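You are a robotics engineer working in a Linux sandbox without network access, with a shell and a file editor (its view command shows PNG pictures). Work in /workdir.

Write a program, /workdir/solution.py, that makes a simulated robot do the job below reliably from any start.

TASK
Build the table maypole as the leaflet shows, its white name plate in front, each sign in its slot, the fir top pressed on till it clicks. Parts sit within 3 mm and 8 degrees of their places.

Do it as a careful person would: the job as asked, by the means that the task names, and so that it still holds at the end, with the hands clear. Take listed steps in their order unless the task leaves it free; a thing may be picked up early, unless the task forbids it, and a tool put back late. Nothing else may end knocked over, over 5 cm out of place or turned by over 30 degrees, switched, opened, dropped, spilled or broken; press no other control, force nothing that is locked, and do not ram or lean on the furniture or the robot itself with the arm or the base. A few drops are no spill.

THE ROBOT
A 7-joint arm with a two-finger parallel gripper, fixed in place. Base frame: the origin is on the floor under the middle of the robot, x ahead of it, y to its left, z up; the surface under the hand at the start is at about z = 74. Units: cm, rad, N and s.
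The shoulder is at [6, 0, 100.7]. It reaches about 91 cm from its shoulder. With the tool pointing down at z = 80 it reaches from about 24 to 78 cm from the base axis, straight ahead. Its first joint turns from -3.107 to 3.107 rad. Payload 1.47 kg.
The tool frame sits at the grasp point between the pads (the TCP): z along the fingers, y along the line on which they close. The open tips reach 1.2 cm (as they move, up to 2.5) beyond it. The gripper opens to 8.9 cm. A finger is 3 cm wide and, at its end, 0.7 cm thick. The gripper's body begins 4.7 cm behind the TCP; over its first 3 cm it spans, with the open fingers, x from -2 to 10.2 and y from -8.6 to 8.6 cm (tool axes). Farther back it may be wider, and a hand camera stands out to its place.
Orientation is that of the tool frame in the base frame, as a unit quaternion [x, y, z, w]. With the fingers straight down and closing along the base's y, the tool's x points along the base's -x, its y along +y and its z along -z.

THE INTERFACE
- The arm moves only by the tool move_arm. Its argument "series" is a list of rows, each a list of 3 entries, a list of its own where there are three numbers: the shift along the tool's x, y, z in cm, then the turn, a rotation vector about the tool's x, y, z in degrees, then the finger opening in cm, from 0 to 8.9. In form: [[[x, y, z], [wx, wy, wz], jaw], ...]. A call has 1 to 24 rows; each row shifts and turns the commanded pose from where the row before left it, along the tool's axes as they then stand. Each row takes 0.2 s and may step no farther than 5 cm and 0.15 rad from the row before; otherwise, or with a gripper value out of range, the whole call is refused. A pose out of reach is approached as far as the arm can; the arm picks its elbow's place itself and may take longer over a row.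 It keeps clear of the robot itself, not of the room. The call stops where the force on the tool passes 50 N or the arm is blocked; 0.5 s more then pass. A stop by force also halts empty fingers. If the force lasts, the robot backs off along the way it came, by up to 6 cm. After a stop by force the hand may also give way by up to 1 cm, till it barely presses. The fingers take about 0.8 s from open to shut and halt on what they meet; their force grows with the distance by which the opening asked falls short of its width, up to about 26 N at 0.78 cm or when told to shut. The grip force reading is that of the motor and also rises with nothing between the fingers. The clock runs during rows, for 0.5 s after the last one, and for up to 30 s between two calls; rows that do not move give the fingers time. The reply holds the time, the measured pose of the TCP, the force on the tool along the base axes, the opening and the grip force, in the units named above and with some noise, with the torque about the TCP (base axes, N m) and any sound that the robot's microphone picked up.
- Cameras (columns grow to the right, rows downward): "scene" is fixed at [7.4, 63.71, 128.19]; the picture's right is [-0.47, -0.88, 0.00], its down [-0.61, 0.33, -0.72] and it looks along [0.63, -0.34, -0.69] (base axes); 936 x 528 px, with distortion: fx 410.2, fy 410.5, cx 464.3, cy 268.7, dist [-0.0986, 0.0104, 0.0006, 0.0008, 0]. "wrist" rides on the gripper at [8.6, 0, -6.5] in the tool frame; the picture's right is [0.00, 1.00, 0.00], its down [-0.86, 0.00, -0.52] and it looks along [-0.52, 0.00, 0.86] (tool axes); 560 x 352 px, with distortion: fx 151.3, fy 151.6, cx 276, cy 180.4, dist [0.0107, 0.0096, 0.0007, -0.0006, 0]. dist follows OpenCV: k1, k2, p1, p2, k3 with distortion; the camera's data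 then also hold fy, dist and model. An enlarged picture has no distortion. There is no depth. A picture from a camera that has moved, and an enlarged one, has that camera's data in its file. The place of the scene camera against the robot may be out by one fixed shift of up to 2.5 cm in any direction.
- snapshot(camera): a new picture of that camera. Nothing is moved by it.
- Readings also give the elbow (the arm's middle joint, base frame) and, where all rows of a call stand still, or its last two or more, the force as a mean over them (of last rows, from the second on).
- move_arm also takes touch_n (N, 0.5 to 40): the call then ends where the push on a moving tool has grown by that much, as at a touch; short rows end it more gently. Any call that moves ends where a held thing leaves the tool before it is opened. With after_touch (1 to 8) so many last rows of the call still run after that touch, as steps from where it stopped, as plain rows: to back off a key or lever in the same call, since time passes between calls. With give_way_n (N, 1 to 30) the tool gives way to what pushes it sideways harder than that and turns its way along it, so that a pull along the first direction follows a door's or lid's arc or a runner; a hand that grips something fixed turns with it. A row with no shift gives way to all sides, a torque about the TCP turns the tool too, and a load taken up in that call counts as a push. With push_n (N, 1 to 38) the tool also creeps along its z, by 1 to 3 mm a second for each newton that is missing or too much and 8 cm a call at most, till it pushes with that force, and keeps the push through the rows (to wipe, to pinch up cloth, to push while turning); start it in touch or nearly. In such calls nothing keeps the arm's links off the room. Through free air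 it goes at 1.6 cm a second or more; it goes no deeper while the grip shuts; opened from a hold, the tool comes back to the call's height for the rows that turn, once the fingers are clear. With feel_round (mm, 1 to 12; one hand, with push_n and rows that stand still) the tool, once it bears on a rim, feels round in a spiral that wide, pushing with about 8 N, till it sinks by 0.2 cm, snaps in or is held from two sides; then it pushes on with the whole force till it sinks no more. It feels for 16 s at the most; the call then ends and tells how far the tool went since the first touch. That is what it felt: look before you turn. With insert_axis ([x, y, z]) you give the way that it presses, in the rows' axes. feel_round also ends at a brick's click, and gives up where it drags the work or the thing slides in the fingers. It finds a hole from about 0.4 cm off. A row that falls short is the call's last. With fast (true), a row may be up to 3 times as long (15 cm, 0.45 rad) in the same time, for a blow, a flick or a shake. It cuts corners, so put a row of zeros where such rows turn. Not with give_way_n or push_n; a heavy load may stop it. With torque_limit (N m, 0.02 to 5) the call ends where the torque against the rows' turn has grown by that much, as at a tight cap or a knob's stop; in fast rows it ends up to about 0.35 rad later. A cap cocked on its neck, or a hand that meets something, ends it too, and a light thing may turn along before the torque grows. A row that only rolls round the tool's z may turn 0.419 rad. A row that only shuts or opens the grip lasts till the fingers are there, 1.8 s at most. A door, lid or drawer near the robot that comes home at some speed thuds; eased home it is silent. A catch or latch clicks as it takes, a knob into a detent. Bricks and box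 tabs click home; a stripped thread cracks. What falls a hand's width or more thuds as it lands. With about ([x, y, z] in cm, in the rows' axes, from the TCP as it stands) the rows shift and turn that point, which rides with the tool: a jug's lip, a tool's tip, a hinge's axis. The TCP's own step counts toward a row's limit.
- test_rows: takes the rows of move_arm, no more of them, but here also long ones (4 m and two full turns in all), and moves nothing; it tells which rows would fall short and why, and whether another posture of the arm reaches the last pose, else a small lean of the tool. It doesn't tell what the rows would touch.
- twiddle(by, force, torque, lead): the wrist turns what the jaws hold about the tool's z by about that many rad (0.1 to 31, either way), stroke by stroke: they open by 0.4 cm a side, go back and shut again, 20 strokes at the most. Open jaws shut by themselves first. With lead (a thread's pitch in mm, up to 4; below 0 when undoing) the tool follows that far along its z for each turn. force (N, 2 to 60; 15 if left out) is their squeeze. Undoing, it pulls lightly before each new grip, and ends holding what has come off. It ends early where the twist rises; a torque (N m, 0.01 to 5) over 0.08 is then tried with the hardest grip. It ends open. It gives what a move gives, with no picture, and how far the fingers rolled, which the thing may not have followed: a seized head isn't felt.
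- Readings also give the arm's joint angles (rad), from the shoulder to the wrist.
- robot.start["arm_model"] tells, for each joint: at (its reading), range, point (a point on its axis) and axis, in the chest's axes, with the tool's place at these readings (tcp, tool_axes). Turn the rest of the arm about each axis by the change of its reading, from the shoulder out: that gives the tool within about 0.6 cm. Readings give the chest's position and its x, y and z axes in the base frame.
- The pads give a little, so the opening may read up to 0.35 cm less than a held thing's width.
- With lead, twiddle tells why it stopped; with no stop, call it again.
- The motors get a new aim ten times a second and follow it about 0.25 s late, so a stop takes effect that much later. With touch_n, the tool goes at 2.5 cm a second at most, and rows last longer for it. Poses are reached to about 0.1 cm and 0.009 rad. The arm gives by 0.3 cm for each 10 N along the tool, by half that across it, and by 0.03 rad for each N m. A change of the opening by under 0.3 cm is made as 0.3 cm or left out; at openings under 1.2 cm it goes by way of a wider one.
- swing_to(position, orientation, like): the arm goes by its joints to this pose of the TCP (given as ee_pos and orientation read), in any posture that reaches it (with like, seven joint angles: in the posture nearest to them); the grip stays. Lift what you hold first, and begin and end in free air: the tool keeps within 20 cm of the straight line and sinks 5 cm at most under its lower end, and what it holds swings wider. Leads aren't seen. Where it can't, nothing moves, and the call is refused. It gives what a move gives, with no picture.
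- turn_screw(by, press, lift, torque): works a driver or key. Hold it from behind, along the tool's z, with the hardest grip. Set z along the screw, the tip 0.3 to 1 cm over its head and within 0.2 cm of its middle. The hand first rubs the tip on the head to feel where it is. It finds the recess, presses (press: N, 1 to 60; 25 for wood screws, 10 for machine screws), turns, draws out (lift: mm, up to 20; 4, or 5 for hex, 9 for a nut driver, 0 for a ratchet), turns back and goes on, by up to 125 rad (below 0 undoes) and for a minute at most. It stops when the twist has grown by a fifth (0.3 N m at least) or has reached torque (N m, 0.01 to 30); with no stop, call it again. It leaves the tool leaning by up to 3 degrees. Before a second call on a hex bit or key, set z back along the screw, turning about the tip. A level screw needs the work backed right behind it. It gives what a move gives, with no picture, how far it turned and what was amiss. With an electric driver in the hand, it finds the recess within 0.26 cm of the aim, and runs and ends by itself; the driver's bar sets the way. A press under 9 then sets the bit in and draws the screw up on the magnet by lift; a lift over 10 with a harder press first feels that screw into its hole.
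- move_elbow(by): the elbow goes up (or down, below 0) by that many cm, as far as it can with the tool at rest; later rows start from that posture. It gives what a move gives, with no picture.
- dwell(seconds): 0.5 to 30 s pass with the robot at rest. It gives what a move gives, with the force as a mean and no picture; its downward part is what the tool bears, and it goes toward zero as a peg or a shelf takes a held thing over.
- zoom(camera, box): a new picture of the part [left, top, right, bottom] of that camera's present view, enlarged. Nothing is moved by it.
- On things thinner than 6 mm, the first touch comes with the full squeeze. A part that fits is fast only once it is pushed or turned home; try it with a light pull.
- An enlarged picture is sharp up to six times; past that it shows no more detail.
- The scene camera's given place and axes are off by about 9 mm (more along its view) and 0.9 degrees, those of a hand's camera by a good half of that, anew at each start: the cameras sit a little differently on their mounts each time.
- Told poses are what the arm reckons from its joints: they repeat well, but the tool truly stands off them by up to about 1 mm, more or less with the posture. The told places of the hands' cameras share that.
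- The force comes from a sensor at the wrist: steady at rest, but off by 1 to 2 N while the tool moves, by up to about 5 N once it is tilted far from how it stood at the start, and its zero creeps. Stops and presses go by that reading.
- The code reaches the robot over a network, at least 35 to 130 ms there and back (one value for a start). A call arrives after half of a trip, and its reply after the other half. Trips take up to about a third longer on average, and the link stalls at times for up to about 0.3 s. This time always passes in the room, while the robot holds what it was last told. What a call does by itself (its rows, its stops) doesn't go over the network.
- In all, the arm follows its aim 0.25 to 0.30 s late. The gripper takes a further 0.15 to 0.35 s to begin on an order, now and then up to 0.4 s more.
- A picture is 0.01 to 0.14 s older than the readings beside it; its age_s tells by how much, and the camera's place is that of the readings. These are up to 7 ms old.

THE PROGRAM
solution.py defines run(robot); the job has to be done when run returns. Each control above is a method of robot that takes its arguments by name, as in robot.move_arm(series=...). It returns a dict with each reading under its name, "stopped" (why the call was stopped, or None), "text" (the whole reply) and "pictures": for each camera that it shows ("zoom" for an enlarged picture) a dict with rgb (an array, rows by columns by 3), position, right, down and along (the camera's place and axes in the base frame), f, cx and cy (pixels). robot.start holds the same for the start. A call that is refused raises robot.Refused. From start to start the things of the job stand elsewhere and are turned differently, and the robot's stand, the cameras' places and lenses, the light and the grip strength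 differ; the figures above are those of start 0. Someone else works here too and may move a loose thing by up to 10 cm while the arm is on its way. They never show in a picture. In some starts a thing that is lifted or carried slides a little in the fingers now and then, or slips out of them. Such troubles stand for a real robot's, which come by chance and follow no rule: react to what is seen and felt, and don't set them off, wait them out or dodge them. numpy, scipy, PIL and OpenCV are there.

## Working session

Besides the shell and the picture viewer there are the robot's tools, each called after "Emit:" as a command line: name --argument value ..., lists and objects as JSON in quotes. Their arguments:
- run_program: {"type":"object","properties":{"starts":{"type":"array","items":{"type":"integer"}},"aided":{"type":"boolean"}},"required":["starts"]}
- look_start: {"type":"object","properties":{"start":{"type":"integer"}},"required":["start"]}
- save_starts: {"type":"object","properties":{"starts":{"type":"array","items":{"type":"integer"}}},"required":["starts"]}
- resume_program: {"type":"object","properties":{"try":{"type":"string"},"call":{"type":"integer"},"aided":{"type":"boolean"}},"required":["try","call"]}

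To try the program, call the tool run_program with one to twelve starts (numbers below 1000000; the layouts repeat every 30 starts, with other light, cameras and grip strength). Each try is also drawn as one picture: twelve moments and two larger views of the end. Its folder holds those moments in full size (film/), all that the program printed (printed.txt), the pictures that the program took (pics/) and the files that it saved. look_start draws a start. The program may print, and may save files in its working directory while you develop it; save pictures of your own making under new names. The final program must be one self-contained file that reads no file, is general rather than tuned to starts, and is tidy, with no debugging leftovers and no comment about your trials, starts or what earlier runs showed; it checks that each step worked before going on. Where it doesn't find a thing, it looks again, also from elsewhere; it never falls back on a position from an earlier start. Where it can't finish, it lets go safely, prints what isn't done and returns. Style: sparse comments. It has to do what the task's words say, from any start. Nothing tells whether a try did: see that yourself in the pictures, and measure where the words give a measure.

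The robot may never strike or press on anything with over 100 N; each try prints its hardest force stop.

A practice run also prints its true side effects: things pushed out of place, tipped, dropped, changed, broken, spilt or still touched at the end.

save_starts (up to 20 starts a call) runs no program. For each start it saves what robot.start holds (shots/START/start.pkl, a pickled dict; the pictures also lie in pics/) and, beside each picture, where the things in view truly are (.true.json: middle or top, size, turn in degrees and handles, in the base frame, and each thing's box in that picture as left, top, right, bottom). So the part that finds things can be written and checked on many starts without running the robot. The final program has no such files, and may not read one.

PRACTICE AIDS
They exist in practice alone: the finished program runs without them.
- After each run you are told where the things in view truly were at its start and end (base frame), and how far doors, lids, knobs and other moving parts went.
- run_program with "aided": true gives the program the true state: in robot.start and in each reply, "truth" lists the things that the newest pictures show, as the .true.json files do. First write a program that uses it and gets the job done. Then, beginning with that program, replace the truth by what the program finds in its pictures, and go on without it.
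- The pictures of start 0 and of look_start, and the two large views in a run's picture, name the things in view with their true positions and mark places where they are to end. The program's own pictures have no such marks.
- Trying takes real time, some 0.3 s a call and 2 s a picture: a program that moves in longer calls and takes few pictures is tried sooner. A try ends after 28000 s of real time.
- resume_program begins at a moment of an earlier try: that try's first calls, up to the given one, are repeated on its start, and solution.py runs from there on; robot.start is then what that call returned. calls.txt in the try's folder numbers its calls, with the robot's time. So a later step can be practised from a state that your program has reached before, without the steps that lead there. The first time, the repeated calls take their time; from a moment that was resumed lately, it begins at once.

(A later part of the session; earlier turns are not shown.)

```bash
cd /workdir && cat src/g_job.py src/h_hand.py
```

```text
# ---------------------------------------------------------------- keeping track of the things

Sweep = namedtuple('Sweep', 'views centre reach')


class Bench:
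    """Knows where the things are, and looks for them with the arm."""

    def __init__(self, robot):
        self.arm = Arm(robot)
        self.eyes = Eyes(robot, self.arm)
        self.table, self.area = TABLE, None
        kinds = [FOOT, LEAFLET, HOLDER, *SIGNS, BOARD, TIP, SECTION, SECTION, LONG_ARM, SHORT_ARM, LARGE_WREATH,
                 SMALL_WREATH, FIR_TOP]
        self.things = [Thing(kind) for kind in kinds]
        self.foot, self.leaflet, self.holder = self.things[:3]
        self.board = self.things[kinds.index(BOARD)]
        self.built = [self.foot]
        self.held = self.hold = self.in_hand = None

    def known(self, *but):
        return [(t.shape, t.pose) for t in self.things if t.pose is not None and t is not self.held and t not in but]

    def loose(self):
        return [thing for thing in self.things[2:] if thing not in self.built and thing is not self.held]

    def room(self, *but, also=()):
        load = apply(self.in_hand, self.held.shape.cloud) if self.held else np.zeros((1, 3))
        return Room(self.arm.chain, self.table, self.known(*but) + list(also), self.arm.width, load)

    def below(self, point):
        return np.r_[point[:2], self.table]

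    def go(self, H):
        self.arm.travel(H, self.room())

    def go_first(self, poses):
        """Goes to the first of the poses that the arm can get to; tells whether there was one."""
        room = self.room()
        for H in poses:
            q = self.arm.chain.solve(H)
            if q is not None and room.gap(q) > 1.5:
                try:
                    self.arm.travel(H, room)
                    return True
                except NoWay:
                    pass
        return False

    def sweep(self, spots, height, reach):
        """Views of the table round each spot: from as nearly above as the arm gets, and from the next spot."""
        views = []
        for spot, last in zip(spots, np.roll(spots, 1, axis=0)):
            side = self.arm.chain.bearing(spot)
            if self.go_first(hand_pose(spot, side, slant) @ shift(z=-height - extra) @ turn(y=0.3) @ pose(-CAMERA)
                             for extra in (0, 8) for slant in (0, 0.15, -0.15, 0.3, -0.3, 0.45, -0.45, 0.6, 0.75)):
                views += [self.shoot(point, 20) for point in (spot, last) if self.eyes.covers(point)]
        return Sweep(views, np.mean(spots, axis=0), reach)

    def overview(self, bearing):
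        views = []
        for radius, height, tilt in ((38, 46, 0.5), (50, 42, 0.35)):
            p = self.arm.chain.shoulder * (1, 1, 0) + apply(turn(z=bearing), (radius, 0, self.table + height))
            H = hand_pose(p, bearing, tilt)
            self.arm.swing(H, self.arm.chain.solve(H))
            views.append(self.eyes.shoot(p, 100))
        return views

    def find_foot(self):
        """Finds the foot and the leaflet from high up."""
        arm = self.arm
        arm.line(shift(z=max(0.0, self.table + 38 - arm.hand[2, 3])) @ arm.hand)
        first = arm.chain.bearing(arm.hand[:3, 3])
        for bearing in np.clip(first + np.array([0, 0.8, -0.8, 1.6, -1.6]), -1.8, 1.8):
            views = self.overview(bearing)
            found = sightings(FOOT, views, (), colour_spots(FOOT, views, (), self.below(arm.hand[:3, 3]), 70)[:6])
            note('foot', np.array([a for a, _ in found]))  #DEV
            if found and found[0][0] > 0.55:
                foot = found[0][1]
                views += self.overview(arm.chain.bearing(foot[:3, 3]))
                foot = sightings(FOOT, views[2:], (), [self.below(foot[:3, 3])])[0][1]
                score, leaflet = find_leaflet(views, foot)
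                note('leaflet', score)  #DEV
                if score > 0.45:
                    self.foot.pose, self.leaflet.pose = foot, leaflet
                    return views[2:]
        raise Trouble('the foot and the leaflet are not to be seen')

    def calibrate(self, overviews):
        """Measures the camera's mount and the foot; tells whether all views of the foot agree."""
        target = apply(self.foot.pose, (0, 0, 2.4))
        side, views = self.arm.chain.bearing(target), []
        for roll, tilt, back in ((0, 0.1, 24), (0, 0.45, 12), (0, -0.3, 12), (1.4, -0.4, 12), (1.7, 0.1, 12),
                                 (-1.4, -0.4, 12), (-1.7, 0.1, 12)):
            if self.go_first(hand_pose(target, side + roll, share * tilt) @ shift(-5, 0, -back - extra)
                             for share, extra in ((1, 0), (0.6, 3), (0.3, 8), (0, 14))):
                views.append(self.eyes.shoot(target, 8.5))
        self.foot.pose = self.eyes.calibrate(overviews + views, FOOT.levelled(self.foot.pose))
        note('views', np.array([agreement(FOOT.shape, self.foot.pose, [view]) for view in overviews + views]))  #DEV
        if any(agreement(FOOT.shape, self.foot.pose, [view]) < 0.55 for view in overviews + views):
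            self.eyes.mount = self.eyes.told
            return False
        self.table = self.foot.pose[2, 3]
        self.leaflet.pose = fit_resting(LEAFLET, self.leaflet.pose, overviews, (), rise=0.5, reaches=(1.5, 1, 0.5))
        return True

    def survey(self, offset=0.0):
        """Views of the whole work area."""
        spots = [(-14, 16), (-40, 16), (-40, -5), (-14, -5), (14, -5), (40, -5), (40, 16), (14, 16)]
        return self.sweep(apply(self.foot.pose, [(x + offset, y - offset / 2, 0) for x, y in spots]), 42, 62)

    def look_round(self, point, height=36):
        """Views of the table round the point."""
        T = pose(self.below(point)) @ turn(z=self.arm.chain.bearing(point))
        return self.sweep(apply(T, [(5, 10, 0), (-9, 0, 0), (5, -10, 0)]), height, 24)

    def candidates(self, thing, sweep, known, guesses=()):
        """The places in which the sweep seems to show the thing, with their scores, the likeliest first."""
        kind, found, distinct = thing.kind, [], []
        rack, places = (self.holder, HOLDER_SLOTS) if kind in SIGNS else (self.board, BOARD_PEGS * (kind is TIP))
        if rack.pose is not None:
            found = sightings(kind, sweep.views, known, (), [rack.pose @ place for place in places])
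            found = [(score + 0.35 * (kind in SIGNS and not thing.handled), T) for score, T in found]
        if not found or found[0][0] < 0.6 or thing.hint is not None:
            spots = colour_spots(kind, sweep.views, known, sweep.centre, sweep.reach)
            spots = [spot for spot in spots if 27 < self.arm.chain.range(spot) < 100 - kind.shape.radius]
            found += sightings(kind, sweep.views, known, spots[:8], guesses)
        if kind is HOLDER:
            signs = [other.shape for other in self.things if other.kind in SIGNS and not other.handled]
            found = [(score * stocked(T, signs, sweep.views), T) for score, T in found]
        for score, T in sorted(found, key=lambda item: -item[0]):
            if score > 0.4 and all(apart(T, other)[0] > 1.5 for _, other in distinct):
                distinct.append((score, self.facing(T, HALF) if kind is HOLDER else T))
        note('  candidates', kind.name, *['%.2f %s' % (a, np.round(apply(T, kind.shape.middle), 1)) for a, T in distinct[:3]])  #DEV
        return distinct

    def review(self, sweep, things):
        """Looks in the sweep for those of the things that are missing, or may not be where they were."""
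        former = {}
        for thing in things:
            if thing.pose is not None and np.linalg.norm(thing.middle - sweep.centre) < sweep.reach:
                found = sightings(thing.kind, sweep.views, self.known(thing), (), [thing.pose])
                former[thing] = found[0][0] if found else 0.0, thing.pose
        for thing, (score, _) in former.items():
            if score < (0.75 if thing is self.holder else 0.5):
                thing.pose = None
        for thing in things:
            if thing.pose is None:
                found = self.candidates(thing, sweep, self.known())
                if thing in former:
                    found.append((max(former[thing][0] + 0.1, 0.55), former[thing][1]))
                thing.pose = max(found, key=lambda item: item[0], default=(0, None))[1]

    def take_stock(self):
        if not any(self.calibrate(self.find_foot()) for _ in range(3)):
            raise Trouble('the views of the foot do not agree')
        for offset in (0, 8):
            missing = [thing for thing in self.things if thing.pose is None]
            if missing:
                self.review(self.survey(offset), missing)
        self.area = Delaunay(np.vstack([apply(T, shape.corners)[:, :2] for shape, T in self.known()]))

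    def bears(self, thing, shape, T):
        """Whether the thing lies right under the shape at T."""
        points = apply(T, shape.cloud)
        under = points[points[:, 2] < points[:, 2].min() + 0.3] - 0.4 * UP
        return thing.pose is not None and thing.shape.solids[0].distance(apply(inv(thing.pose), under)).min() < 0

    def ground(self, thing, T):
        """The height of what the thing would rest on at T."""
        if thing.kind in SIGNS and lean(T) < 0.35:
            return self.table + HOLDER_SLOTS[0][2, 3]
        return max([self.table] + [self.table + other.shape.solids[0].high[0, 2] for other in self.loose()
                                   if other.kind in SLABS and other is not thing and self.bears(other, thing.shape, T)])

    def keyed(self, kind, T):
        """The pose squared up with the board, if it is that of the tip on the board's square peg."""
        for peg in BOARD_PEGS * (kind is TIP and self.board.pose is not None):
            distance, angle = apart(self.board.pose @ peg, T)
            if distance < 0.8 and angle < QUARTER / 2:
                return T @ turn(z=wrap(heading((self.board.pose @ peg)[:3, 0]) - heading(T[:3, 0])))
        return T

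    def inspect(self, thing):
        """Measures a thing from two sides; tells whether it is there."""
        kind, others, views = thing.kind, self.known(thing), []
        for _ in range(2):
            beside = views[0].camera[:3, 3] if views else None
            poses = viewpoints(self.room(), self.arm.aim, kind, thing.pose, others, beside)
            if self.go_first(itertools.islice(poses, 8)):
                views.append(self.shoot(thing.middle, thing.shape.radius + 2))
        if not views:
            return False
        score, T = fit_closely(kind, thing.pose, views, others)
        if score < 0.45 or likeness(kind, T, views[-1:], others) < 0.25:
            report('NOT THERE', thing, score)  #DEV
            return False
        thing.pose, level = T, fit_resting(kind, kind.levelled(T), views, others, 0.001, 0.3, FINE)
        if likeness(kind, level, views, others) > score - (0.12 if apart(level, T)[1] < 0.06 else 0.04):
            ray = sum(unit(view.camera[:3, 3] - thing.middle) for view in views)
            drop = self.ground(thing, level) - kind.shape.bottom(level)
            thing.pose = self.keyed(kind, pose(drop * ray / ray[2]) @ level if abs(drop) < 0.6 else level)
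        report('inspect', thing, score, '%.2f' % likeness(kind, level, views, others), 'free', delta(pose(thing.middle), thing.pose, T))  #DEV
        return True

    def locate(self, thing, guesses=()):
        """Makes sure of a loose thing's place, and looks ever farther afield if it is not there."""
        if thing.pose is not None:
            if self.inspect(thing):
                return
            thing.lose()
        for offset in [None] * (thing.hint is not None) + [-4, 6]:
            sweep = self.look_round(thing.hint) if offset is None else self.survey(offset)
            self.review(sweep, [other for other in self.loose() if other is not thing])
            for _, T in self.candidates(thing, sweep, self.known(), guesses)[:3]:
                thing.pose = T
                if self.inspect(thing):
                    return
                thing.pose = None
        raise Lost('the %s is nowhere to be seen' % thing.kind.name)

    def locate_maypole(self):
        """Follows the foot, with all that stands on it, if it has been moved."""
        def carry(before):
            for thing in self.built[1:]:
                thing.pose = self.foot.pose @ inv(before) @ thing.pose
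        before = self.foot.pose
        found = self.candidates(self.foot, self.look_round(self.foot.middle, 52), self.known(*self.built), [before])
        if found and apart(found[0][1], before)[0] > 0.3:
            self.foot.pose = found[0][1]
            carry(before)
            self.inspect(self.foot)
            carry(found[0][1])

    def facing(self, T, period):
        """The like pose that is turned as the foot is."""
        return T @ turn(z=period * np.round((heading(self.foot.pose[:3, 0]) - heading(T[:3, 0])) / period))

    def skew(self, T):
        """How far a part at T has to be turned to line up with the foot."""
        return wrap(heading(self.foot.pose[:3, 0]) - heading(T[:3, 0]), QUARTER)

    def shoot(self, point, radius):
        """A view of something other than the held part."""
        view = self.eyes.shoot(point, radius)
        view.load = (self.held.shape, self.in_hand) if self.held else None
        return view


# ---------------------------------------------------------------- handling the parts

class Handler(Bench):
    """Takes parts up and puts them down."""

    def check_hold(self):
        if abs(self.arm.width - self.hold.width) > 0.4:
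            raise Trouble('the %s is not in the fingers as it should be' % self.held.kind.name)

    def back_off(self):
        """Rises till the hand and its load are clear of everything."""
        arm, room = self.arm, self.room()
        for _ in range(3):
            rise, q = 0.0, arm.posture()
            while q is not None and rise < 18 and room.gap(q) < 2.8:
                q = arm.chain.solve(shift(z=rise + 1) @ arm.aim, q, strict=False)
                rise += q is not None
            if rise == 0 or arm.line(shift(z=rise) @ arm.aim, step=0.5, touch_n=15):
                return

    def grasp(self, part, grip):
        """Closes the fingers on the part, with a look from above it and another just before."""
        arm, kind, shape = self.arm, part.kind, part.shape
        arm.set_jaw(grip.opening)
        self.go(shift(z=headroom(shape, part.pose, part.pose @ grip.tool)) @ part.pose @ grip.tool)
        others, views, before = self.known(part), [], part.pose
        for least in (0.4, 0.25):
            views.append(self.shoot(part.middle, min(shape.radius, 6) + 1))
            T = refine(shape, part.pose, views, [0.1, 0.1, 0.005, 0.001, 0.001, 0.02 * (kind not in POLES)], others,
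                       FINE[1:], before)
            report('take', part, agreement(shape, T, views[-1:], others), delta(pose(part.middle), part.pose, T))  #DEV
            if agreement(shape, T, views[-1:], others) < least:
                raise Trouble('the %s is no longer where it was' % kind.name)
            part.pose = T
            arm.settle(T @ grip.tool, 1.5 * UP)
            if apart(arm.hand, T @ grip.tool)[0] > 0.4:
                raise Trouble('the fingers met something at the %s' % kind.name)
        arm.set_jaw(0)
        if abs(arm.width - grip.hold.width) > 0.4:
            arm.set_jaw(grip.opening)
            raise Trouble('the fingers missed the %s' % kind.name)
        self.held, self.hold, self.in_hand = part, grip.hold, inv(arm.hand) @ part.pose
        self.in_hand[1, 3] -= apply(self.in_hand, grip.hold.point)[1]
        part.handled = True

    def take(self, part, grip):
        self.grasp(part, grip)
        self.back_off()
        self.check_hold()

    def look_in_hand(self):
        """Measures how the part sits in the fingers; tells whether it has slid."""
        self.check_hold()
        kind, shape = self.held.kind, self.held.shape
        view = self.eyes.shoot(apply(self.arm.hand @ self.in_hand, shape.middle), min(shape.radius, 7) + 1)
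        T = view.hand @ self.in_hand
        pads = view.hand @ pose(apply(self.in_hand, self.hold.point))
        frame = inv(T) @ pads @ turn(y=np.arctan2(-pads[2, 0], -pads[2, 2]))
        spin = 0.01 * (kind.folds == 2)

        def fit(P, bonus, spread=(0.02, 0.05, 0.06, 0.002, 0.005, spin), reaches=FINE[2:]):
            P = refine(shape, P, [view], spread, reaches=reaches, frame=P @ frame)
            return agreement(shape, P, [view]) + bonus, P
        downwards = np.outer(np.arange(-0.8, 1.6, 0.05), (T @ frame)[:3, 2])
        fits = [fit(T, 0), fit(search(shape, [T], downwards, [view], 0.1)[0][1], -0.04)]
        if self.hold.width > 0.8:  # a sign that is held by its faces shows only its edge
            axis = np.arange(-1.5, 1.6, 0.15)
            poses = [pads @ turn(y=a) @ inv(pads) @ T for a in np.arange(-0.7, 0.71, 0.07)]
            rough = search(shape, poses, grid(axis, [0], axis) @ pads[:3, :3].T, [view], 0.15)
            fits += [fit(P, -0.09, (0.3, 0.05, 0.3, 0.005, 0.1, 3 * spin), FINE) for _, P in fits + rough[:3]]
        score, best = max(fits, key=lambda item: item[0] - 0.15 * apart(T, item[1])[1])
        self.in_hand = inv(view.hand) @ best
        self.held.pose = best  #DEV
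        distance, angle = apart(T @ frame, best @ frame)
        report('in hand', self.held, score, 'SLID' * int(distance > 0.2 or angle > 0.05), np.array([a for a, _ in fits[:3]]), delta(pads, T, best))  #DEV
        if score < 0.3:
            raise BadGrip('the %s is not to be made out in the fingers' % kind.name)
        return distance > 0.2 or angle > 0.05

    def let_go(self, opening, back=0.0):
        arm, part = self.arm, self.held
        self.check_hold()
        part.pose = arm.hand @ self.in_hand
        arm.set_jaw(opening)
        self.held = None
        if back:
            arm.line(arm.aim @ shift(z=-back), step=0.3, touch_n=8)
        self.back_off()

    def lay(self, T, height=4.0):
        """Puts the held part down at T."""
        arm, part = self.arm, self.held
        tips_over = apart(part.kind.levelled(T), T)[1] > 0.1
        self.go(shift(z=height) @ T @ inv(self.in_hand))
        arm.line(shift(z=-height - 0.6) @ arm.aim, step=0.2, touch_n=3)
        arm.line(shift(z=0.1) @ arm.aim)
        self.let_go(arm.width + 0.6, back=1.6)
        if tips_over:
            part.lose()

    def shove(self, part):
        """Pushes a part that the fingers cannot get round into the open."""
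        arm = self.arm
        for start, end in itertools.islice(shoves(self.room(part), part.shape, part.pose, self.known(part), self.area), 8):
            arm.set_jaw(0)
            if self.go_first([shift(z=7) @ start]):
                note('  SHOVE', start[:3, 3], (end - start)[:3, 3], start[:3, 2])  #DEV
                if arm.line(start, step=0.5, touch_n=4):
                    arm.line(end, step=0.3, touch_n=4)
                    arm.line(pose(0.6 * unit((start - end)[:3, 3])) @ arm.aim)
                    part.pose = pose((arm.hand - start)[:3, 3]) @ part.pose
                part.handled = True
                self.back_off()
                return part.lose()
        raise Trouble('the hand cannot get at the %s' % part.kind.name)

    def free_spots(self, part):
        """Free places on the table between the things, off the maypole's site and within easy reach."""
        site = apply(self.foot.pose, grid(np.arange(-13, 14), (-4, 0, 4), [0]))
        cloud = np.vstack([self.room(part).cloud, site])
        spots = apply(self.foot.pose, grid(np.arange(-44, 45, 2), np.arange(-20, 31, 2), [0]))
        space = cKDTree(cloud[:, :2]).query(spots[:, :2])[0] - part.shape.radius
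        inside = self.area.find_simplex((spots[:, None] + circle(3, 0, 6))[..., :2]).min(1) >= 0
        cost = np.abs(self.arm.chain.range(spots) - 50) / 4 - np.minimum(space, 9)
        chosen = []
        for k in np.argsort(cost):
            if inside[k] and space[k] > 1 and all(np.linalg.norm(spots[k] - spot) > 8 for spot in chosen):
                chosen.append(spots[k])
        return chosen[:5]

    def move_over(self, part, suits=lambda T: True):
        """Lays the part down anew in a free place, in a pose that suits."""
        room = self.room(part)
        usable = sorted(itertools.islice(picks(room, part.kind, part.pose, final=False), 40), key=lambda g: g.cost)
        for T in layings(part.kind, part.pose, self.free_spots(part)):
            grip = next((g for g in usable if can_lay(room, part.kind, T, g.tool, g.hold.width)), None)
            if grip and suits(part.kind.levelled(T)):
                note('  RELAY', T[:3, 3], lean(T))  #DEV
                self.take(part, grip)
                self.look_in_hand()
                return self.lay(T)
        self.shove(part)

    def set_aside(self):
        """Puts the held part down in any free place."""
        part, room = self.held, self.room()
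        self.hold = self.hold._replace(width=self.arm.width)
        for T in layings(part.kind, self.arm.hand @ self.in_hand, self.free_spots(part)):
            if can_lay(room, part.kind, T, inv(self.in_hand), self.hold.width):
                note('  ASIDE', T[:3, 3], lean(T))  #DEV
                return self.lay(T, 7.0)
        raise Trouble('there is no place to put the %s down' % part.kind.name)

    def recover(self, keep):
        """Gets the hand clear after a mishap; it keeps that part if it still has it well."""
        arm = self.arm
        if self.held:
            arm.follow([arm.aim] * 4)
            if arm.width < 0.2:
                self.held.pose = arm.hand @ self.in_hand
                self.held.lose()
                self.held = None
        self.back_off()
        if self.held and (self.held is not keep or abs(arm.width - self.hold.width) > 0.4):
            self.set_aside()
```

```bash
cd /workdir && cat src/i_build.py; cat dev/x_drop.py dev/harness.py dev/build.py
```

```text
# ---------------------------------------------------------------- building

def tries(side, twisty):
    """Small changes of pose with which a part is offered to its seat; the place is least sure towards side."""
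    shifts = np.vstack([circle(0.1, 0, 4)[[0, 2, 1, 3]], circle(0.22, 0, 8), circle(0.36, 0, 2)])
    turns = [turn(z=0.22 * k) for k in (1, -1, 2, -2, 3, -3)] * twisty
    return [pose()] * 2 + turns + [pose(p) for p in apply(turn(z=side), shifts)]


def tab_shows(before, after, in_hand):
    """Whether the end of the held sign's tab is still to be seen in the second view as it was in the first."""
    corners = apply(before.hand @ in_hand, box(1.45, 0.6, -0.1, 0.45, ANY).corners)
    region = cv2.fillConvexPoly(np.zeros(before.image.shape[:2]), cv2.convexHull(np.int32(before.project(corners))), 1)
    tab = region * (before.colours[WOOD] > 0.5)
    same = np.abs(np.log((after.image + 0.05) / (before.image + 0.05))).max(2) < 0.3
    note('  tab', round(tab.sum() / region.sum(), 2), round(np.sum(tab * same) / (tab.sum() + 1), 2))  #DEV
    return np.sum(tab * same) > 0.62 * tab.sum() + 0.01 * region.sum()


class Builder(Handler):
    def goal(self, step):
        """Where the step's part belongs, on the maypole as it stands."""
        mate = self.built[step.on].pose
        if step.kind in SIGNS:
            return self.facing(mate, HALF) @ step.seat
        T = self.facing(mate @ step.seat, QUARTER)
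        play = HALF if self.built[step.on].kind is TIP else 0.04
        return T @ turn(z=np.clip(self.skew(T), -play, play))

    def seated(self, part, step):
        off = inv(self.goal(step)) @ part.pose
        proud = 0.6 if step.kind in (*POLES, FIR_TOP) else 0.45 if part in self.built else 0.3
        return np.hypot(*off[:2, 3]) < 0.5 and -0.8 < off[2, 3] < proud and lean(off) < 0.12

    def finished(self, part):
        """Whether a part on its seat has clicked or is lined up, whichever it needs."""
        if part.kind is FIR_TOP:
            return self.arm.clicked
        limit = 0.2 / part.shape.radius if part.kind in SLABS else 0.1
        return part.kind in (*SIGNS, TIP) or abs(self.skew(part.pose)) < limit

    def unload(self, part):
        """Takes off another part that lies on this one; tells whether there was any."""
        for other in self.loose() * (part.kind in SLABS):
            if other is not part and other.kind.holds and other.pose is not None:
                if self.bears(part, other.shape, other.pose):
                    self.locate(other)
                    self.move_over(other)
                    return True
        return False

    def fetch(self, part, step):
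        """Takes the part so that it can go on its seat, or else makes that possible."""
        if self.unload(part):
            return
        room, goal = self.room(part), self.goal(step)
        grip = direct_grip(room, room, step, part.pose, goal)
        if grip:
            note('  grip', round(grip.cost, 2), grip.hold.width, grip.opening, 'tilt', round(np.degrees(np.arctan2(grip.tool[2, 0], -grip.tool[2, 2]))), 'yaw', round(np.degrees(azimuth(grip.tool)), 1))  #DEV
            self.take(part, grip)
        else:
            self.move_over(part, lambda T: direct_grip(room, room, step, T, goal, 1))

    def shift_mate(self, mate, T):
        """Notes a new pose for a part of the maypole; a cross arm takes its signs along."""
        for sign in self.signs_on(mate):
            sign.pose = T @ inv(mate.pose) @ sign.pose
        mate.pose = T

    def signs_on(self, mate):
        return [part for part, step in zip(self.built[1:], STEPS) if step.kind in SIGNS and self.built[step.on] is mate
                and part.pose is not None and self.seated(part, step)]

    def sight_seat(self, step, spin):
        """Measures, from both sides of the way down, the part that the held one goes on."""
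        mate, views = self.built[step.on], []
        others, mouth = self.known(mate), apply(self.goal(step), step.depth * UP)
        H = shift(z=step.depth + 4) @ self.goal(step) @ spin @ inv(self.in_hand)

        def merit(P):
            sight = Sight(self.eyes.lens, P, self.eyes.mount, self.arm.width, (self.held.shape, self.in_hand))
            points, _, _, _, weight, _ = outline(mate.shape, mate.pose, sight, others)
            near = np.exp(-np.sum((apply(mate.pose, points) - mouth) ** 2, axis=1) / 9)
            return np.log(weight @ near + 0.01) - 0.06 * apart(H, P)[0]
        for side in (1, -1):
            poses = [shift(z=up) @ H @ shift(x, side * y, -back)
                     for up, x, y, back in itertools.product((0, -5), (0, -4, -8), (3.5, 7), (0, 4, 9))]
            if self.go_first(sorted(poses, key=merit, reverse=True)):
                views.append(self.shoot(mouth - UP, 6.5))
        spread = [0.15, 0.15, 0.01, 0.001, 0.003, 0.03 * (mate.kind not in POLES)]
        T = refine(mate.shape, mate.pose, views, spread, others, (0.45,) + FINE)
        note('  mate', delta(self.foot.pose, mate.pose, T), round(agreement(mate.shape, T, views, others), 2), *[np.round((inv(H) @ v.hand)[:3, 3]) for v in views])  #DEV
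        if agreement(mate.shape, T, views, others) > 0.45:
            self.shift_mate(mate, T)
        elif not self.measure(mate):
            self.set_aside()
            self.locate_maypole()
            raise Trouble('the %s was not where it had been' % mate.kind.name)

    def measure(self, part):
        """Inspects a part of the maypole."""
        before, there = part.pose, self.inspect(part)
        after, part.pose = part.pose, before
        self.shift_mate(part, after)
        return there

    def insert(self, step):
        """Lowers the held part onto its seat, by touch, and lets go."""
        arm, kind = self.arm, step.kind
        self.look_in_hand()
        seat = seating(self.room(), step, self.goal(step), inv(self.in_hand), self.hold.width)
        if not seat:
            raise BadGrip('the %s cannot be set in this grip' % kind.name)
        _, spin, opening = seat
        self.sight_seat(step, spin)
        goal = self.goal(step) @ spin
        self.go(shift(z=step.depth + 3) @ goal @ inv(self.in_hand))
        arm.clicked = False
        for k, change in enumerate(tries(azimuth(inv(self.in_hand)), self.hold.round and kind in POLES)):
            if k % 2 == 0 and self.look_in_hand():
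                raise Trouble('the %s slid in the fingers' % kind.name)
            if self.offer(step, goal @ change):
                return self.finish(step, goal, opening)
        raise BadGrip('the %s does not find its seat' % kind.name)

    def offer(self, step, goal):
        """Tries once to lower the held part to the goal; if it will not go, lifts it off again."""
        arm, slack = self.arm, min(0.275 * step.depth, 0.45)

        def height():
            self.check_hold()
            return (inv(goal) @ arm.hand @ self.in_hand)[2, 3]

        def look_at_tab():
            return self.eyes.shoot((arm.hand @ self.in_hand)[:3, 3], 2.5) if step.kind in SIGNS else None
        arm.settle(shift(z=step.depth + slack) @ goal @ inv(self.in_hand), self.in_hand[:3, 3])
        before, above = look_at_tab(), arm.aim
        star = itertools.cycle(circle(0.13, 0, 7)[[0, 2, 4, 6, 1, 3, 5]])
        arm.follow([pose(next(star) - z * UP) @ above for z in np.arange(0.15, 2.15 * slack, 0.022)], touch_n=2.5)
        felt = height() - step.depth  #DEV
        arm.line(pose(np.r_[above[:2, 3], arm.aim[2, 3]], above[:3, :3]))
        arm.line(shift(z=-3.3 * slack) @ above, step=0.1, touch_n=2.5)
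        note('  peck', (inv(goal) @ arm.hand @ self.in_hand)[:3, 3] - step.depth * UP, round(felt, 2), arm.force)  #DEV
        missed = before and tab_shows(before, look_at_tab(), self.in_hand)  # a cross arm tips too easily to be felt
        rest = 0.25 * (step.kind is FIR_TOP)
        if height() < step.depth - 1.5 * slack and not missed:
            for force in (2.5, 3) if step.kind in SIGNS else (4, 6, 9):
                if height() > rest + 0.4 * slack:
                    arm.line(shift(z=0.25 - slack - height()) @ arm.aim, step=0.25, touch_n=force)
                    note('  down', (inv(goal) @ arm.hand @ self.in_hand)[:3, 3], arm.force)  #DEV
            if height() < rest + slack:
                return True
        arm.line(shift(z=step.depth + slack + 0.1 - height()) @ arm.aim, step=0.3)
        return False

    def finish(self, step, T, opening):
        """Turns the held part about the pole till the pose T lines up, and lets go."""
        part, mate, angle = self.held, self.built[step.on], self.skew(T)
        if abs(angle) > 0.01 and part.kind is not FIR_TOP:
            twist = mate.pose @ turn(z=angle) @ inv(mate.pose)
            note('  twist', round(np.degrees(angle), 1))  #DEV
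            self.arm.line(twist @ self.arm.aim, step=0.15, touch_n=6)
            turned = mate if part.kind in SIGNS else part
            self.shift_mate(turned, twist @ turned.pose)
        self.let_go(opening)

    def press(self, part):
        """Presses the part down with the tips of the shut fingers, ever harder, till it clicks."""
        arm, tips = self.arm, tip_reach(0) * UP
        top = apply(part.pose, part.shape.top(pose()) * UP)
        arm.set_jaw(0)
        if not self.go_first(hand_pose(top + 3 * UP, side, tilt) @ pose(-tips) for tilt in (0, 0.15, 0.3)
                             for side in (azimuth(arm.aim), arm.chain.bearing(top))):
            raise NoWay('the hand cannot get over the %s' % part.kind.name)
        arm.settle(shift(z=-2.4) @ arm.aim, tips)
        arm.line(shift(z=-1.6) @ arm.aim, step=0.12, touch_n=2.5)
        start = arm.hand
        note('  touch top', apply(arm.hand, tips) - top)  #DEV
        for _ in range(24):
            moved = arm.follow([shift(z=-0.2) @ arm.aim] * 3, slack=6)
            note('  press', arm.hand[:3, 3] - start[:3, 3], arm.force, arm.width, arm.reply.get('heard'))  #DEV
            if arm.clicked or not moved or arm.force[2] > 43 or start[2, 3] - arm.hand[2, 3] > 1.2:
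                break
        arm.follow([blend(arm.aim, arm.hand, t) for t in (0.2, 0.4, 0.6, 0.8, 1)])
        self.back_off()

    def touch_up(self, part, step):
        """Presses a part on its seat home, or takes hold of it to line it up; tells if there was no more to do."""
        if self.finished(part) or part.touch_ups == 3:
            return True
        part.touch_ups += 1
        if part.kind is FIR_TOP:
            self.press(part)
            return False
        grip = min(itertools.islice(picks(self.room(part), part.kind, part.pose, final=False), 8),
                   key=lambda g: g.cost, default=None)
        note('  TOUCH UP', grip and np.array(grip.hold.point))  #DEV
        if grip:
            self.grasp(part, grip)
            self.finish(step, part.pose, grip.opening)
        return not grip

    def persist(self, task, part, *arguments):
        """Repeats a task on the part, getting over mishaps, till it tells that it is done."""
        trouble = None
        for _ in range(16):
            try:
                if trouble:
                    self.recover(None if isinstance(trouble, (BadGrip, NoWay)) else part)
                    trouble = None
                if task(part, *arguments):
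                    return
            except Lost:
                raise
            except Trouble as mishap:
                print('Trying again:', mishap)
                trouble = mishap
        raise Trouble('all tries with the %s have failed' % part.kind.name)

    def put_on(self, part, step):
        """Takes the part a stage nearer to its seat; tells whether it is seen to be there."""
        if self.held:
            self.insert(step)
        self.locate(part, [shift(z=z) @ self.goal(step) for z in np.arange(0, step.depth + 0.4, 0.7)])
        off = inv(self.goal(step)) @ part.pose; note('  off seat', off[:3, 3], round(np.degrees(lean(off)), 1), 'skew', round(np.degrees(self.skew(part.pose)), 1)) if np.hypot(*off[:2, 3]) < 3 else 0  #DEV
        if not self.seated(part, step):
            self.fetch(part, step)
            return False
        return self.touch_up(part, step)

    def line_up(self, part, step):
        return not self.measure(part) or self.touch_up(part, step)

    def prospect(self, part, T, k):
        """The cost of taking the part from T to its seat once the first k steps are done."""
        poses = [self.foot.pose]
        for step in STEPS:
            poses.append(poses[step.on] @ step.seat)
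        maypole = [(step.kind.shape, P) for step, P in zip(STEPS[:k], poses[1:])]
        widened = [(shape, pose(p) @ P) for shape, P in maypole for p in circle(1, 0, 5)]
        grip = direct_grip(self.room(part, also=widened), self.room(part, also=maypole), STEPS[k], T, poses[k + 1], 1)
        return grip.cost if grip else np.inf

    def bring_out(self, part, k):
        """Moves the part into the open if it would be hard to get at for step k; tells whether it lies well."""
        if self.held:
            self.set_aside()
        self.locate(part)
        if self.prospect(part, part.pose, k) < np.inf:
            return True
        if not self.unload(part):
            self.move_over(part, lambda T: self.prospect(part, T, k) < np.inf)
        return False

    def lay_out(self):
        """Gives the part for each step, and sees to it that the maypole will cut none of them off."""
        parts = [next(thing for thing in self.things if thing.kind is step.kind) for step in STEPS]
        lower, upper = [k for k, step in enumerate(STEPS) if step.kind is SECTION]

        def urgency(section):
            if section.pose is None:
                return False, 0
            return self.bears(parts[lower + 1], section.shape, section.pose), self.prospect(section, section.pose, upper)
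        parts[upper], parts[lower] = sorted((thing for thing in self.things if thing.kind is SECTION), key=urgency)
        for k, part in enumerate(parts[2:], 2):
            if part.pose is not None and self.prospect(part, part.pose, k) == np.inf:
                note('STEP OUT', part.kind.name)  #DEV
                self.persist(self.bring_out, part, k)
        return parts

    def mend(self):
        """Looks over the cross arms and the signs that are on, and puts them right."""
        for part, step in zip(self.built[1:], STEPS):
            if part.kind in (*SLABS, *SIGNS):
                note('STEP MEND', part.kind.name)  #DEV
                part.touch_ups = 0
                self.persist(self.put_on if part.kind in SIGNS else self.line_up, part, step)

    def build(self):
        self.take_stock()
        for part, step in zip(self.lay_out(), STEPS):
            if step.kind in (SHORT_ARM, LARGE_WREATH):  # these will be in the way of what is under them
                self.mend()
            note('STEP', step.kind.name)  #DEV
            self.persist(self.put_on, part, step)
            self.built.append(part)
        self.mend()

    def undone(self):
        """The names of the parts that are not known to be on as they should."""
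        names = [step.kind.name for part, step in zip(self.built[1:], STEPS) if part.pose is None or part is self.held
                 or self.built[step.on].pose is None or not (self.seated(part, step) and self.finished(part))]
        return names + [step.kind.name for step in STEPS[len(self.built) - 1:]]

    def withdraw(self):
        """Empties the hand and takes it well away from the maypole."""
        self.recover(None)
        side = self.arm.chain.bearing(self.arm.hand[:3, 3])
        base = self.arm.chain.shoulder * (1, 1, 0)
        self.go_first(hand_pose(base + apply(turn(z=side), (radius, 0, self.table + 46)), side, 0.3) for radius in (34, 42))


def run(robot):
    builder = Builder(robot)
    TAP.builder = builder  #DEV
    try:
        builder.build()
    except Trouble as trouble:
        print('Stopped: %s.' % trouble)
    undone = builder.undone()
    print('Not in place: %s.' % ', '.join(undone) if undone else 'The maypole is built.')
    try:
        builder.withdraw()
    except Trouble as trouble:
        print('The hand is not clear: %s.' % trouble)
_take = Builder.take
DROPPED = set(); RNG = []
def take(self, part, grip):
    _take(self, part, grip)
    if not RNG: RNG.append(np.random.default_rng(int(abs(self.eyes.mount[0, 3]) * 1e5) % 9973))
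    rng, arm = RNG[0], self.arm
    if part in DROPPED or rng.random() > CHANCE(part.kind): DROPPED.add(part); return
    DROPPED.add(part)
    side = heading((self.foot.pose @ shift(y=10) - arm.hand)[:3, 3]) + rng.normal() * 0.7
    room = self.room()
    for _ in range(60):
        H = pose(apply(turn(z=side), (rng.uniform(1, 16), 0, rng.uniform(1, 10)))) @ arm.aim @ turn(*rng.normal(size=3) * (0.2, 0.25, 0.5))
        q = arm.chain.solve(H)
        if q is not None and room.gap(q) > 2.5: break
    else: return
    self.go(H)
    w = arm.width
    arm.set_jaw(w + 2.5); arm.follow([arm.aim] * 5); arm.set_jaw(0)
    note('INJECT drop from', np.round(apply(arm.hand @ self.in_hand, part.shape.middle), 1), [(t['centre'], t['tilt']) for t in arm.reply['truth'] if part.kind.name in t['name']])
    raise Trouble('dropped')
Builder.take = take
_persist = Builder.persist
def persist(self, task, part, *a):
    if getattr(part, 'given_up', 0): return
    try: _persist(self, task, part, *a)
    except Trouble as t:
        if part.kind not in SIGNS: raise
        print('Stopped with sign', t); part.given_up = 1; self.recover(None)
Builder.persist = persist
CHANCE = lambda kind: 1 if kind in SIGNS else 0.35 if kind in (SECTION, LONG_ARM, SHORT_ARM) else 0.7


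# ---- dev harness
import pickle, time, traceback, builtins
np.set_printoptions(precision=2, suppress=True, linewidth=200)
NOTES = []
class Tap:
    builder = None
    def __init__(s, robot):
        s.r = robot; s.Refused = robot.Refused; s.start = robot.start; s.log = [('start', {}, s.strip(robot.start), None)]; s.truth = []; s.t = 0; s.places = {}
    def strip(s, o):
        return dict(o, pictures={c: {k: v for k, v in p.items() if k != 'rgb'} for c, p in (o.get('pictures') or {}).items()})
    def state(s):
        b = s.builder
        return b and dict(things=[(t.kind.name, t.pose) for t in b.things], held=b.held and b.things.index(b.held), in_hand=b.in_hand, hold=b.hold and tuple(b.hold), mount=b.eyes.mount, told=b.eyes.told, tc=b.eyes.table_colour, table=b.table, width=b.arm.width, built=[b.things.index(t) for t in b.built])
    def __getattr__(s, name):
        def call(**kw):
            o = getattr(s.r, name)(**kw); s.log.append((name, kw, s.strip(o), s.state() if name == 'zoom' else None)); s.t = o.get('t', s.t)
            if o.get('truth') and name == 'zoom': s.truth = o['truth']
            if o.get('heard') or o.get('stopped') and 'as much as was asked' not in o['stopped']: note('!!', name, o.get('stopped'), o.get('heard'), o.get('ee_pos'), o.get('grip_width'))
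            return o
        return call
def note(*a): NOTES.append(' '.join(['[%d %.0fs]' % (len(TAP.log) - 1, TAP.t)] + [str(x) for x in a]))
def print(*a): note('>>', *a)
def delta(frame, A, B):
    D = inv(frame) @ B @ inv(A) @ frame
    return '(%.2f %.2f %.2f|%.1f %.1f %.1f)' % (*D[:3, 3], *np.degrees(rotvec(D[:3, :3])))
def report(tag, thing, score, *more):
    text = ''
    if thing.pose is not None:
        text = '%s lean %.0f yaw %.1f' % (thing.middle, np.degrees(lean(thing.pose)), np.degrees(heading(thing.pose[:3, 0])))
        L = [t for t in TAP.truth if thing.kind.name in t['name']]
        if L and tag != 'find':
            t = min(L, key=lambda t: np.linalg.norm(thing.middle - t['centre'])); text += ' err %s yaw %s tilt %s' % (thing.middle - t['centre'], t['yaw'], t['tilt'])
    note(' ', tag, thing.kind.name, '%.2f' % score, text, *more)
_run = run
def run(robot):
    global TAP
    TAP = Tap(robot); t0 = time.process_time()
    try: _run(TAP)
    except Exception: print('CRASH', traceback.format_exc())
    note('cpu', round(time.process_time() - t0))
    pickle.dump(TAP.log, open('log.pkl', 'wb')); open('notes.txt', 'w').write('\n'.join(NOTES) + '\n')
import glob,sys
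s=''.join(open(f).read() for f in sorted(glob.glob('src/*.py')))
if 'final' in sys.argv: s=''.join(l for l in s.splitlines(True) if not l.rstrip().endswith('#DEV'))
else: s+=open('dev/harness.py').read()+''.join(open(f).read() for f in sys.argv[1:])
open('solution.py','w').write(s); compile(s,'solution.py','exec'); print(len(s.splitlines()),'lines')
```

Emit:
run_program --starts '[1,11,22,27]' --aided true

```text
start 1: the program ran to its end; ended at 3144 s after 1868 calls; force stops 0; side effects: mp wreath0 is still touched; picture: runs/022_start1/film.png
truly, at the start (base frame, cm): striped pole section middle [9.8, 70.4, 78.2], turned -20.0 degrees; long cross arm middle [1.8, 50.5, 74.6], turned 153.0 degrees; striped pole section middle [11.5, 40.2, 78.2], turned -98.0 degrees; short cross arm middle [13.8, 53.9, 74.6], turned -8.0 degrees; striped pole tip middle [27.8, 58.2, 81.4], turned -51.0 degrees; blue stein sign middle [49.4, 8.8, 77.0], turned -51.0 degrees; yellow skep sign middle [40.1, 10.1, 77.0], turned -51.0 degrees; white heart sign middle [53.6, 3.5, 77.0], turned -51.0 degrees; green fir sign middle [48.7, -0.5, 77.0], turned -51.0 degrees; red bell sign middle [44.4, 4.8, 77.0], turned -51.0 degrees; black flower sign middle [45.1, 14.1, 77.0], turned -51.0 degrees; large wreath middle [47.0, 27.8, 75.4], turned -87.0 degrees; small wreath middle [62.3, 26.2, 75.4], turned -89.0 degrees; little fir top middle [65.5, 16.4, 76.8], turned -15.0 degrees; maypole foot middle [33.9, 35.4, 76.1], turned -45.0 degrees; peg board middle [27.8, 58.2, 75.2], turned -51.0 degrees
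truly, at the end (base frame, cm): striped pole section middle [31.7, 37.7, 80.6], turned -44.0 degrees; long cross arm middle [30.7, 38.7, 81.9], turned 136.0 degrees; striped pole section middle [27.8, 41.3, 85.1], turned -133.0 degrees; short cross arm middle [26.7, 42.3, 86.2], turned -44.0 degrees; striped pole tip middle [22.5, 46.0, 90.2], turned 47.0 degrees; blue stein sign middle [24.7, 44.5, 77.2], turned -44.0 degrees; yellow skep sign middle [34.4, 45.8, 74.3], turned -45.0 degrees; white heart sign middle [31.9, 37.5, 86.5], turned 136.0 degrees; green fir sign middle [35.0, 21.6, 74.3], turned 0.0 degrees; red bell sign middle [15.6, 54.0, 75.7], turned -53.0 degrees; black flower sign middle [26.9, 42.2, 90.5], turned -2.0 degrees; large wreath middle [33.8, 32.1, 106.6], turned -19.0 degrees; small wreath middle [62.3, 26.2, 75.4], turned -89.0 degrees; little fir top middle [65.5, 16.4, 76.8], turned -15.0 degrees; maypole foot middle [34.0, 35.4, 76.1], turned -44.0 degrees; peg board middle [27.8, 58.2, 75.2], turned -51.0 degrees

start 11: the program ran to its end; ended at 2844 s after 1774 calls; force stops 0; side effects: none; picture: runs/022_start11/film.png
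truly, at the start (base frame, cm): striped pole section middle [21.3, 37.8, 78.2], turned -175.0 degrees; long cross arm middle [10.2, 53.9, 74.6], turned 131.0 degrees; striped pole section middle [29.7, 70.6, 78.2], turned 73.0 degrees; short cross arm middle [40.2, 53.5, 74.6], turned 42.0 degrees; striped pole tip middle [24.8, 58.4, 81.4], turned -20.0 degrees; blue stein sign middle [58.2, 12.3, 77.0], turned -28.0 degrees; yellow skep sign middle [49.2, 9.8, 77.0], turned -28.0 degrees; white heart sign middle [64.3, 9.2, 77.0], turned -28.0 degrees; green fir sign middle [61.3, 3.5, 77.0], turned -28.0 degrees; red bell sign middle [55.3, 6.6, 77.0], turned -28.0 degrees; black flower sign middle [52.2, 15.5, 77.0], turned -28.0 degrees; large wreath middle [58.4, 38.7, 75.4], turned -135.0 degrees; small wreath middle [66.7, 20.7, 75.4], turned 3.0 degrees; little fir top middle [68.9, 0.5, 76.8], turned -27.0 degrees; maypole foot middle [41.0, 35.4, 76.1], turned -45.0 degrees; sign holder middle [56.8, 9.5, 74.8], turned -28.0 degrees
truly, at the end (base frame, cm): striped pole section middle [41.0, 35.4, 87.3], turned -45.0 degrees; long cross arm middle [41.0, 35.4, 82.5], turned -45.0 degrees; striped pole section middle [41.0, 35.4, 80.6], turned 45.0 degrees; short cross arm middle [41.0, 35.4, 89.2], turned 135.0 degrees; striped pole tip middle [41.0, 35.4, 96.0], turned -45.0 degrees; blue stein sign middle [54.3, 9.3, 75.9], turned -32.0 degrees; yellow skep sign middle [37.7, 38.6, 84.5], turned -45.0 degrees; white heart sign middle [44.2, 32.1, 84.5], turned 135.0 degrees; green fir sign middle [57.1, -0.5, 74.3], turned -175.0 degrees; red bell sign middle [37.8, 38.6, 91.2], turned -45.0 degrees; black flower sign middle [44.2, 32.1, 91.2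], turned 135.0 degrees; large wreath middle [40.9, 35.5, 96.7], turned 139.0 degrees; small wreath middle [41.0, 35.5, 99.5], turned 45.0 degrees; little fir top middle [41.0, 35.4, 103.8], turned 89.0 degrees

start 22: the program ran to its end; ended at 4387 s after 2433 calls; force stops 0; side effects: none; picture: runs/022_start22/film.png
truly, at the start (base frame, cm): striped pole section middle [13.7, 59.5, 79.4], turned 34.0 degrees; long cross arm middle [27.2, 56.5, 74.6], turned 45.0 degrees; striped pole section middle [30.3, 67.2, 75.1], turned 32.0 degrees; short cross arm middle [12.0, 61.0, 74.6], turned -62.0 degrees; striped pole tip middle [33.1, 74.7, 81.4], turned -52.0 degrees; blue stein sign middle [54.8, 23.2, 77.0], turned -44.0 degrees; yellow skep sign middle [45.4, 23.3, 77.0], turned -44.0 degrees; white heart sign middle [59.7, 18.5, 77.0], turned -44.0 degrees; green fir sign middle [55.3, 13.9, 77.0], turned -44.0 degrees; red bell sign middle [50.3, 18.6, 77.0], turned -44.0 degrees; black flower sign middle [49.8, 27.9, 77.0], turned -44.0 degrees; large wreath middle [59.9, 40.2, 75.4], turned 48.0 degrees; small wreath middle [48.3, 38.3, 75.4], turned -33.0 degrees; little fir top middle [61.0, 28.3, 76.8], turned -74.0 degrees; maypole foot middle [41.0, 49.5, 76.1], turned -45.0 degrees; sign holder middle [52.5, 20.9, 74.8], turned -44.0 degrees
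truly, at the end (base frame, cm): striped pole section middle [41.0, 49.5, 87.3], turned -44.0 degrees; long cross arm middle [41.0, 49.5, 82.5], turned 136.0 degrees; striped pole section middle [41.0, 49.5, 80.6], turned -134.0 degrees; short cross arm middle [41.1, 49.5, 89.2], turned -43.0 degrees; striped pole tip middle [41.3, 82.2, 75.1], turned -28.0 degrees; blue stein sign middle [55.9, 37.1, 74.3], turned 23.0 degrees; yellow skep sign middle [37.7, 52.7, 84.5], turned -44.0 degrees; white heart sign middle [71.4, 42.0, 74.3], turned -108.0 degrees; green fir sign middle [25.1, 71.0, 74.3], turned 53.0 degrees; red bell sign middle [37.7, 52.7, 91.2], turned -45.0 degrees; black flower sign middle [53.7, 32.9, 74.3], turned 28.0 degrees; large wreath middle [60.4, 40.7, 75.4], turned 48.0 degrees; small wreath middle [48.3, 38.3, 75.4], turned -33.0 degrees; little fir top middle [61.1, 28.2, 76.8], turned -72.0 degrees

start 27: the program ran to its end; ended at 544 s after 393 calls; force stops 0; side effects: none; picture: runs/022_start27/film.png
truly, at the start (base frame, cm): striped pole section middle [49.7, 50.4, 78.2], turned 92.0 degrees; long cross arm middle [15.5, 62.5, 74.6], turned 139.0 degrees; striped pole section middle [34.4, 73.7, 78.2], turned -128.0 degrees; short cross arm middle [28.8, 35.1, 74.6], turned 174.0 degrees; striped pole tip middle [27.9, 64.7, 81.4], turned -30.0 degrees; blue stein sign middle [58.9, 24.0, 77.0], turned -55.0 degrees; yellow skep sign middle [49.7, 25.8, 77.0], turned -55.0 degrees; white heart sign middle [62.8, 18.4, 77.0], turned -55.0 degrees; green fir sign middle [57.6, 14.7, 77.0], turned -55.0 degrees; red bell sign middle [53.6, 20.3, 77.0], turned -55.0 degrees; black flower sign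 middle [54.9, 29.5, 77.0], turned -55.0 degrees; large wreath middle [66.0, 35.6, 75.4], turned 53.0 degrees; small wreath middle [45.9, 13.5, 75.4], turned -46.0 degrees; little fir top middle [76.7, 32.4, 75.3], turned 23.0 degrees; peg board middle [27.9, 64.7, 75.2], turned -30.0 degrees; maypole foot middle [37.5, 46.0, 76.1], turned -45.0 degrees
truly, at the end (base frame, cm): striped pole section middle [49.7, 50.4, 78.2], turned 92.0 degrees; long cross arm middle [15.5, 62.5, 74.6], turned 139.0 degrees; striped pole section middle [34.4, 73.7, 78.2], turned -128.0 degrees; short cross arm middle [28.8, 35.1, 74.6], turned 174.0 degrees; striped pole tip middle [27.9, 64.7, 81.4], turned -30.0 degrees; blue stein sign middle [58.9, 24.0, 77.0], turned -55.0 degrees; yellow skep sign middle [49.7, 25.8, 77.0], turned -55.0 degrees; white heart sign middle [62.8, 18.4, 77.0], turned -55.0 degrees; green fir sign middle [57.6, 14.7, 77.0], turned -55.0 degrees; red bell sign middle [53.6, 20.3, 77.0], turned -55.0 degrees; black flower sign middle [54.9, 29.5, 77.0], turned -55.0 degrees; large wreath middle [66.0, 35.6, 75.4], turned 53.0 degrees; small wreath middle [45.9, 13.5, 75.4], turned -46.0 degrees; little fir top middle [78.6, 36.6, 75.3], turned 26.0 degrees
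```

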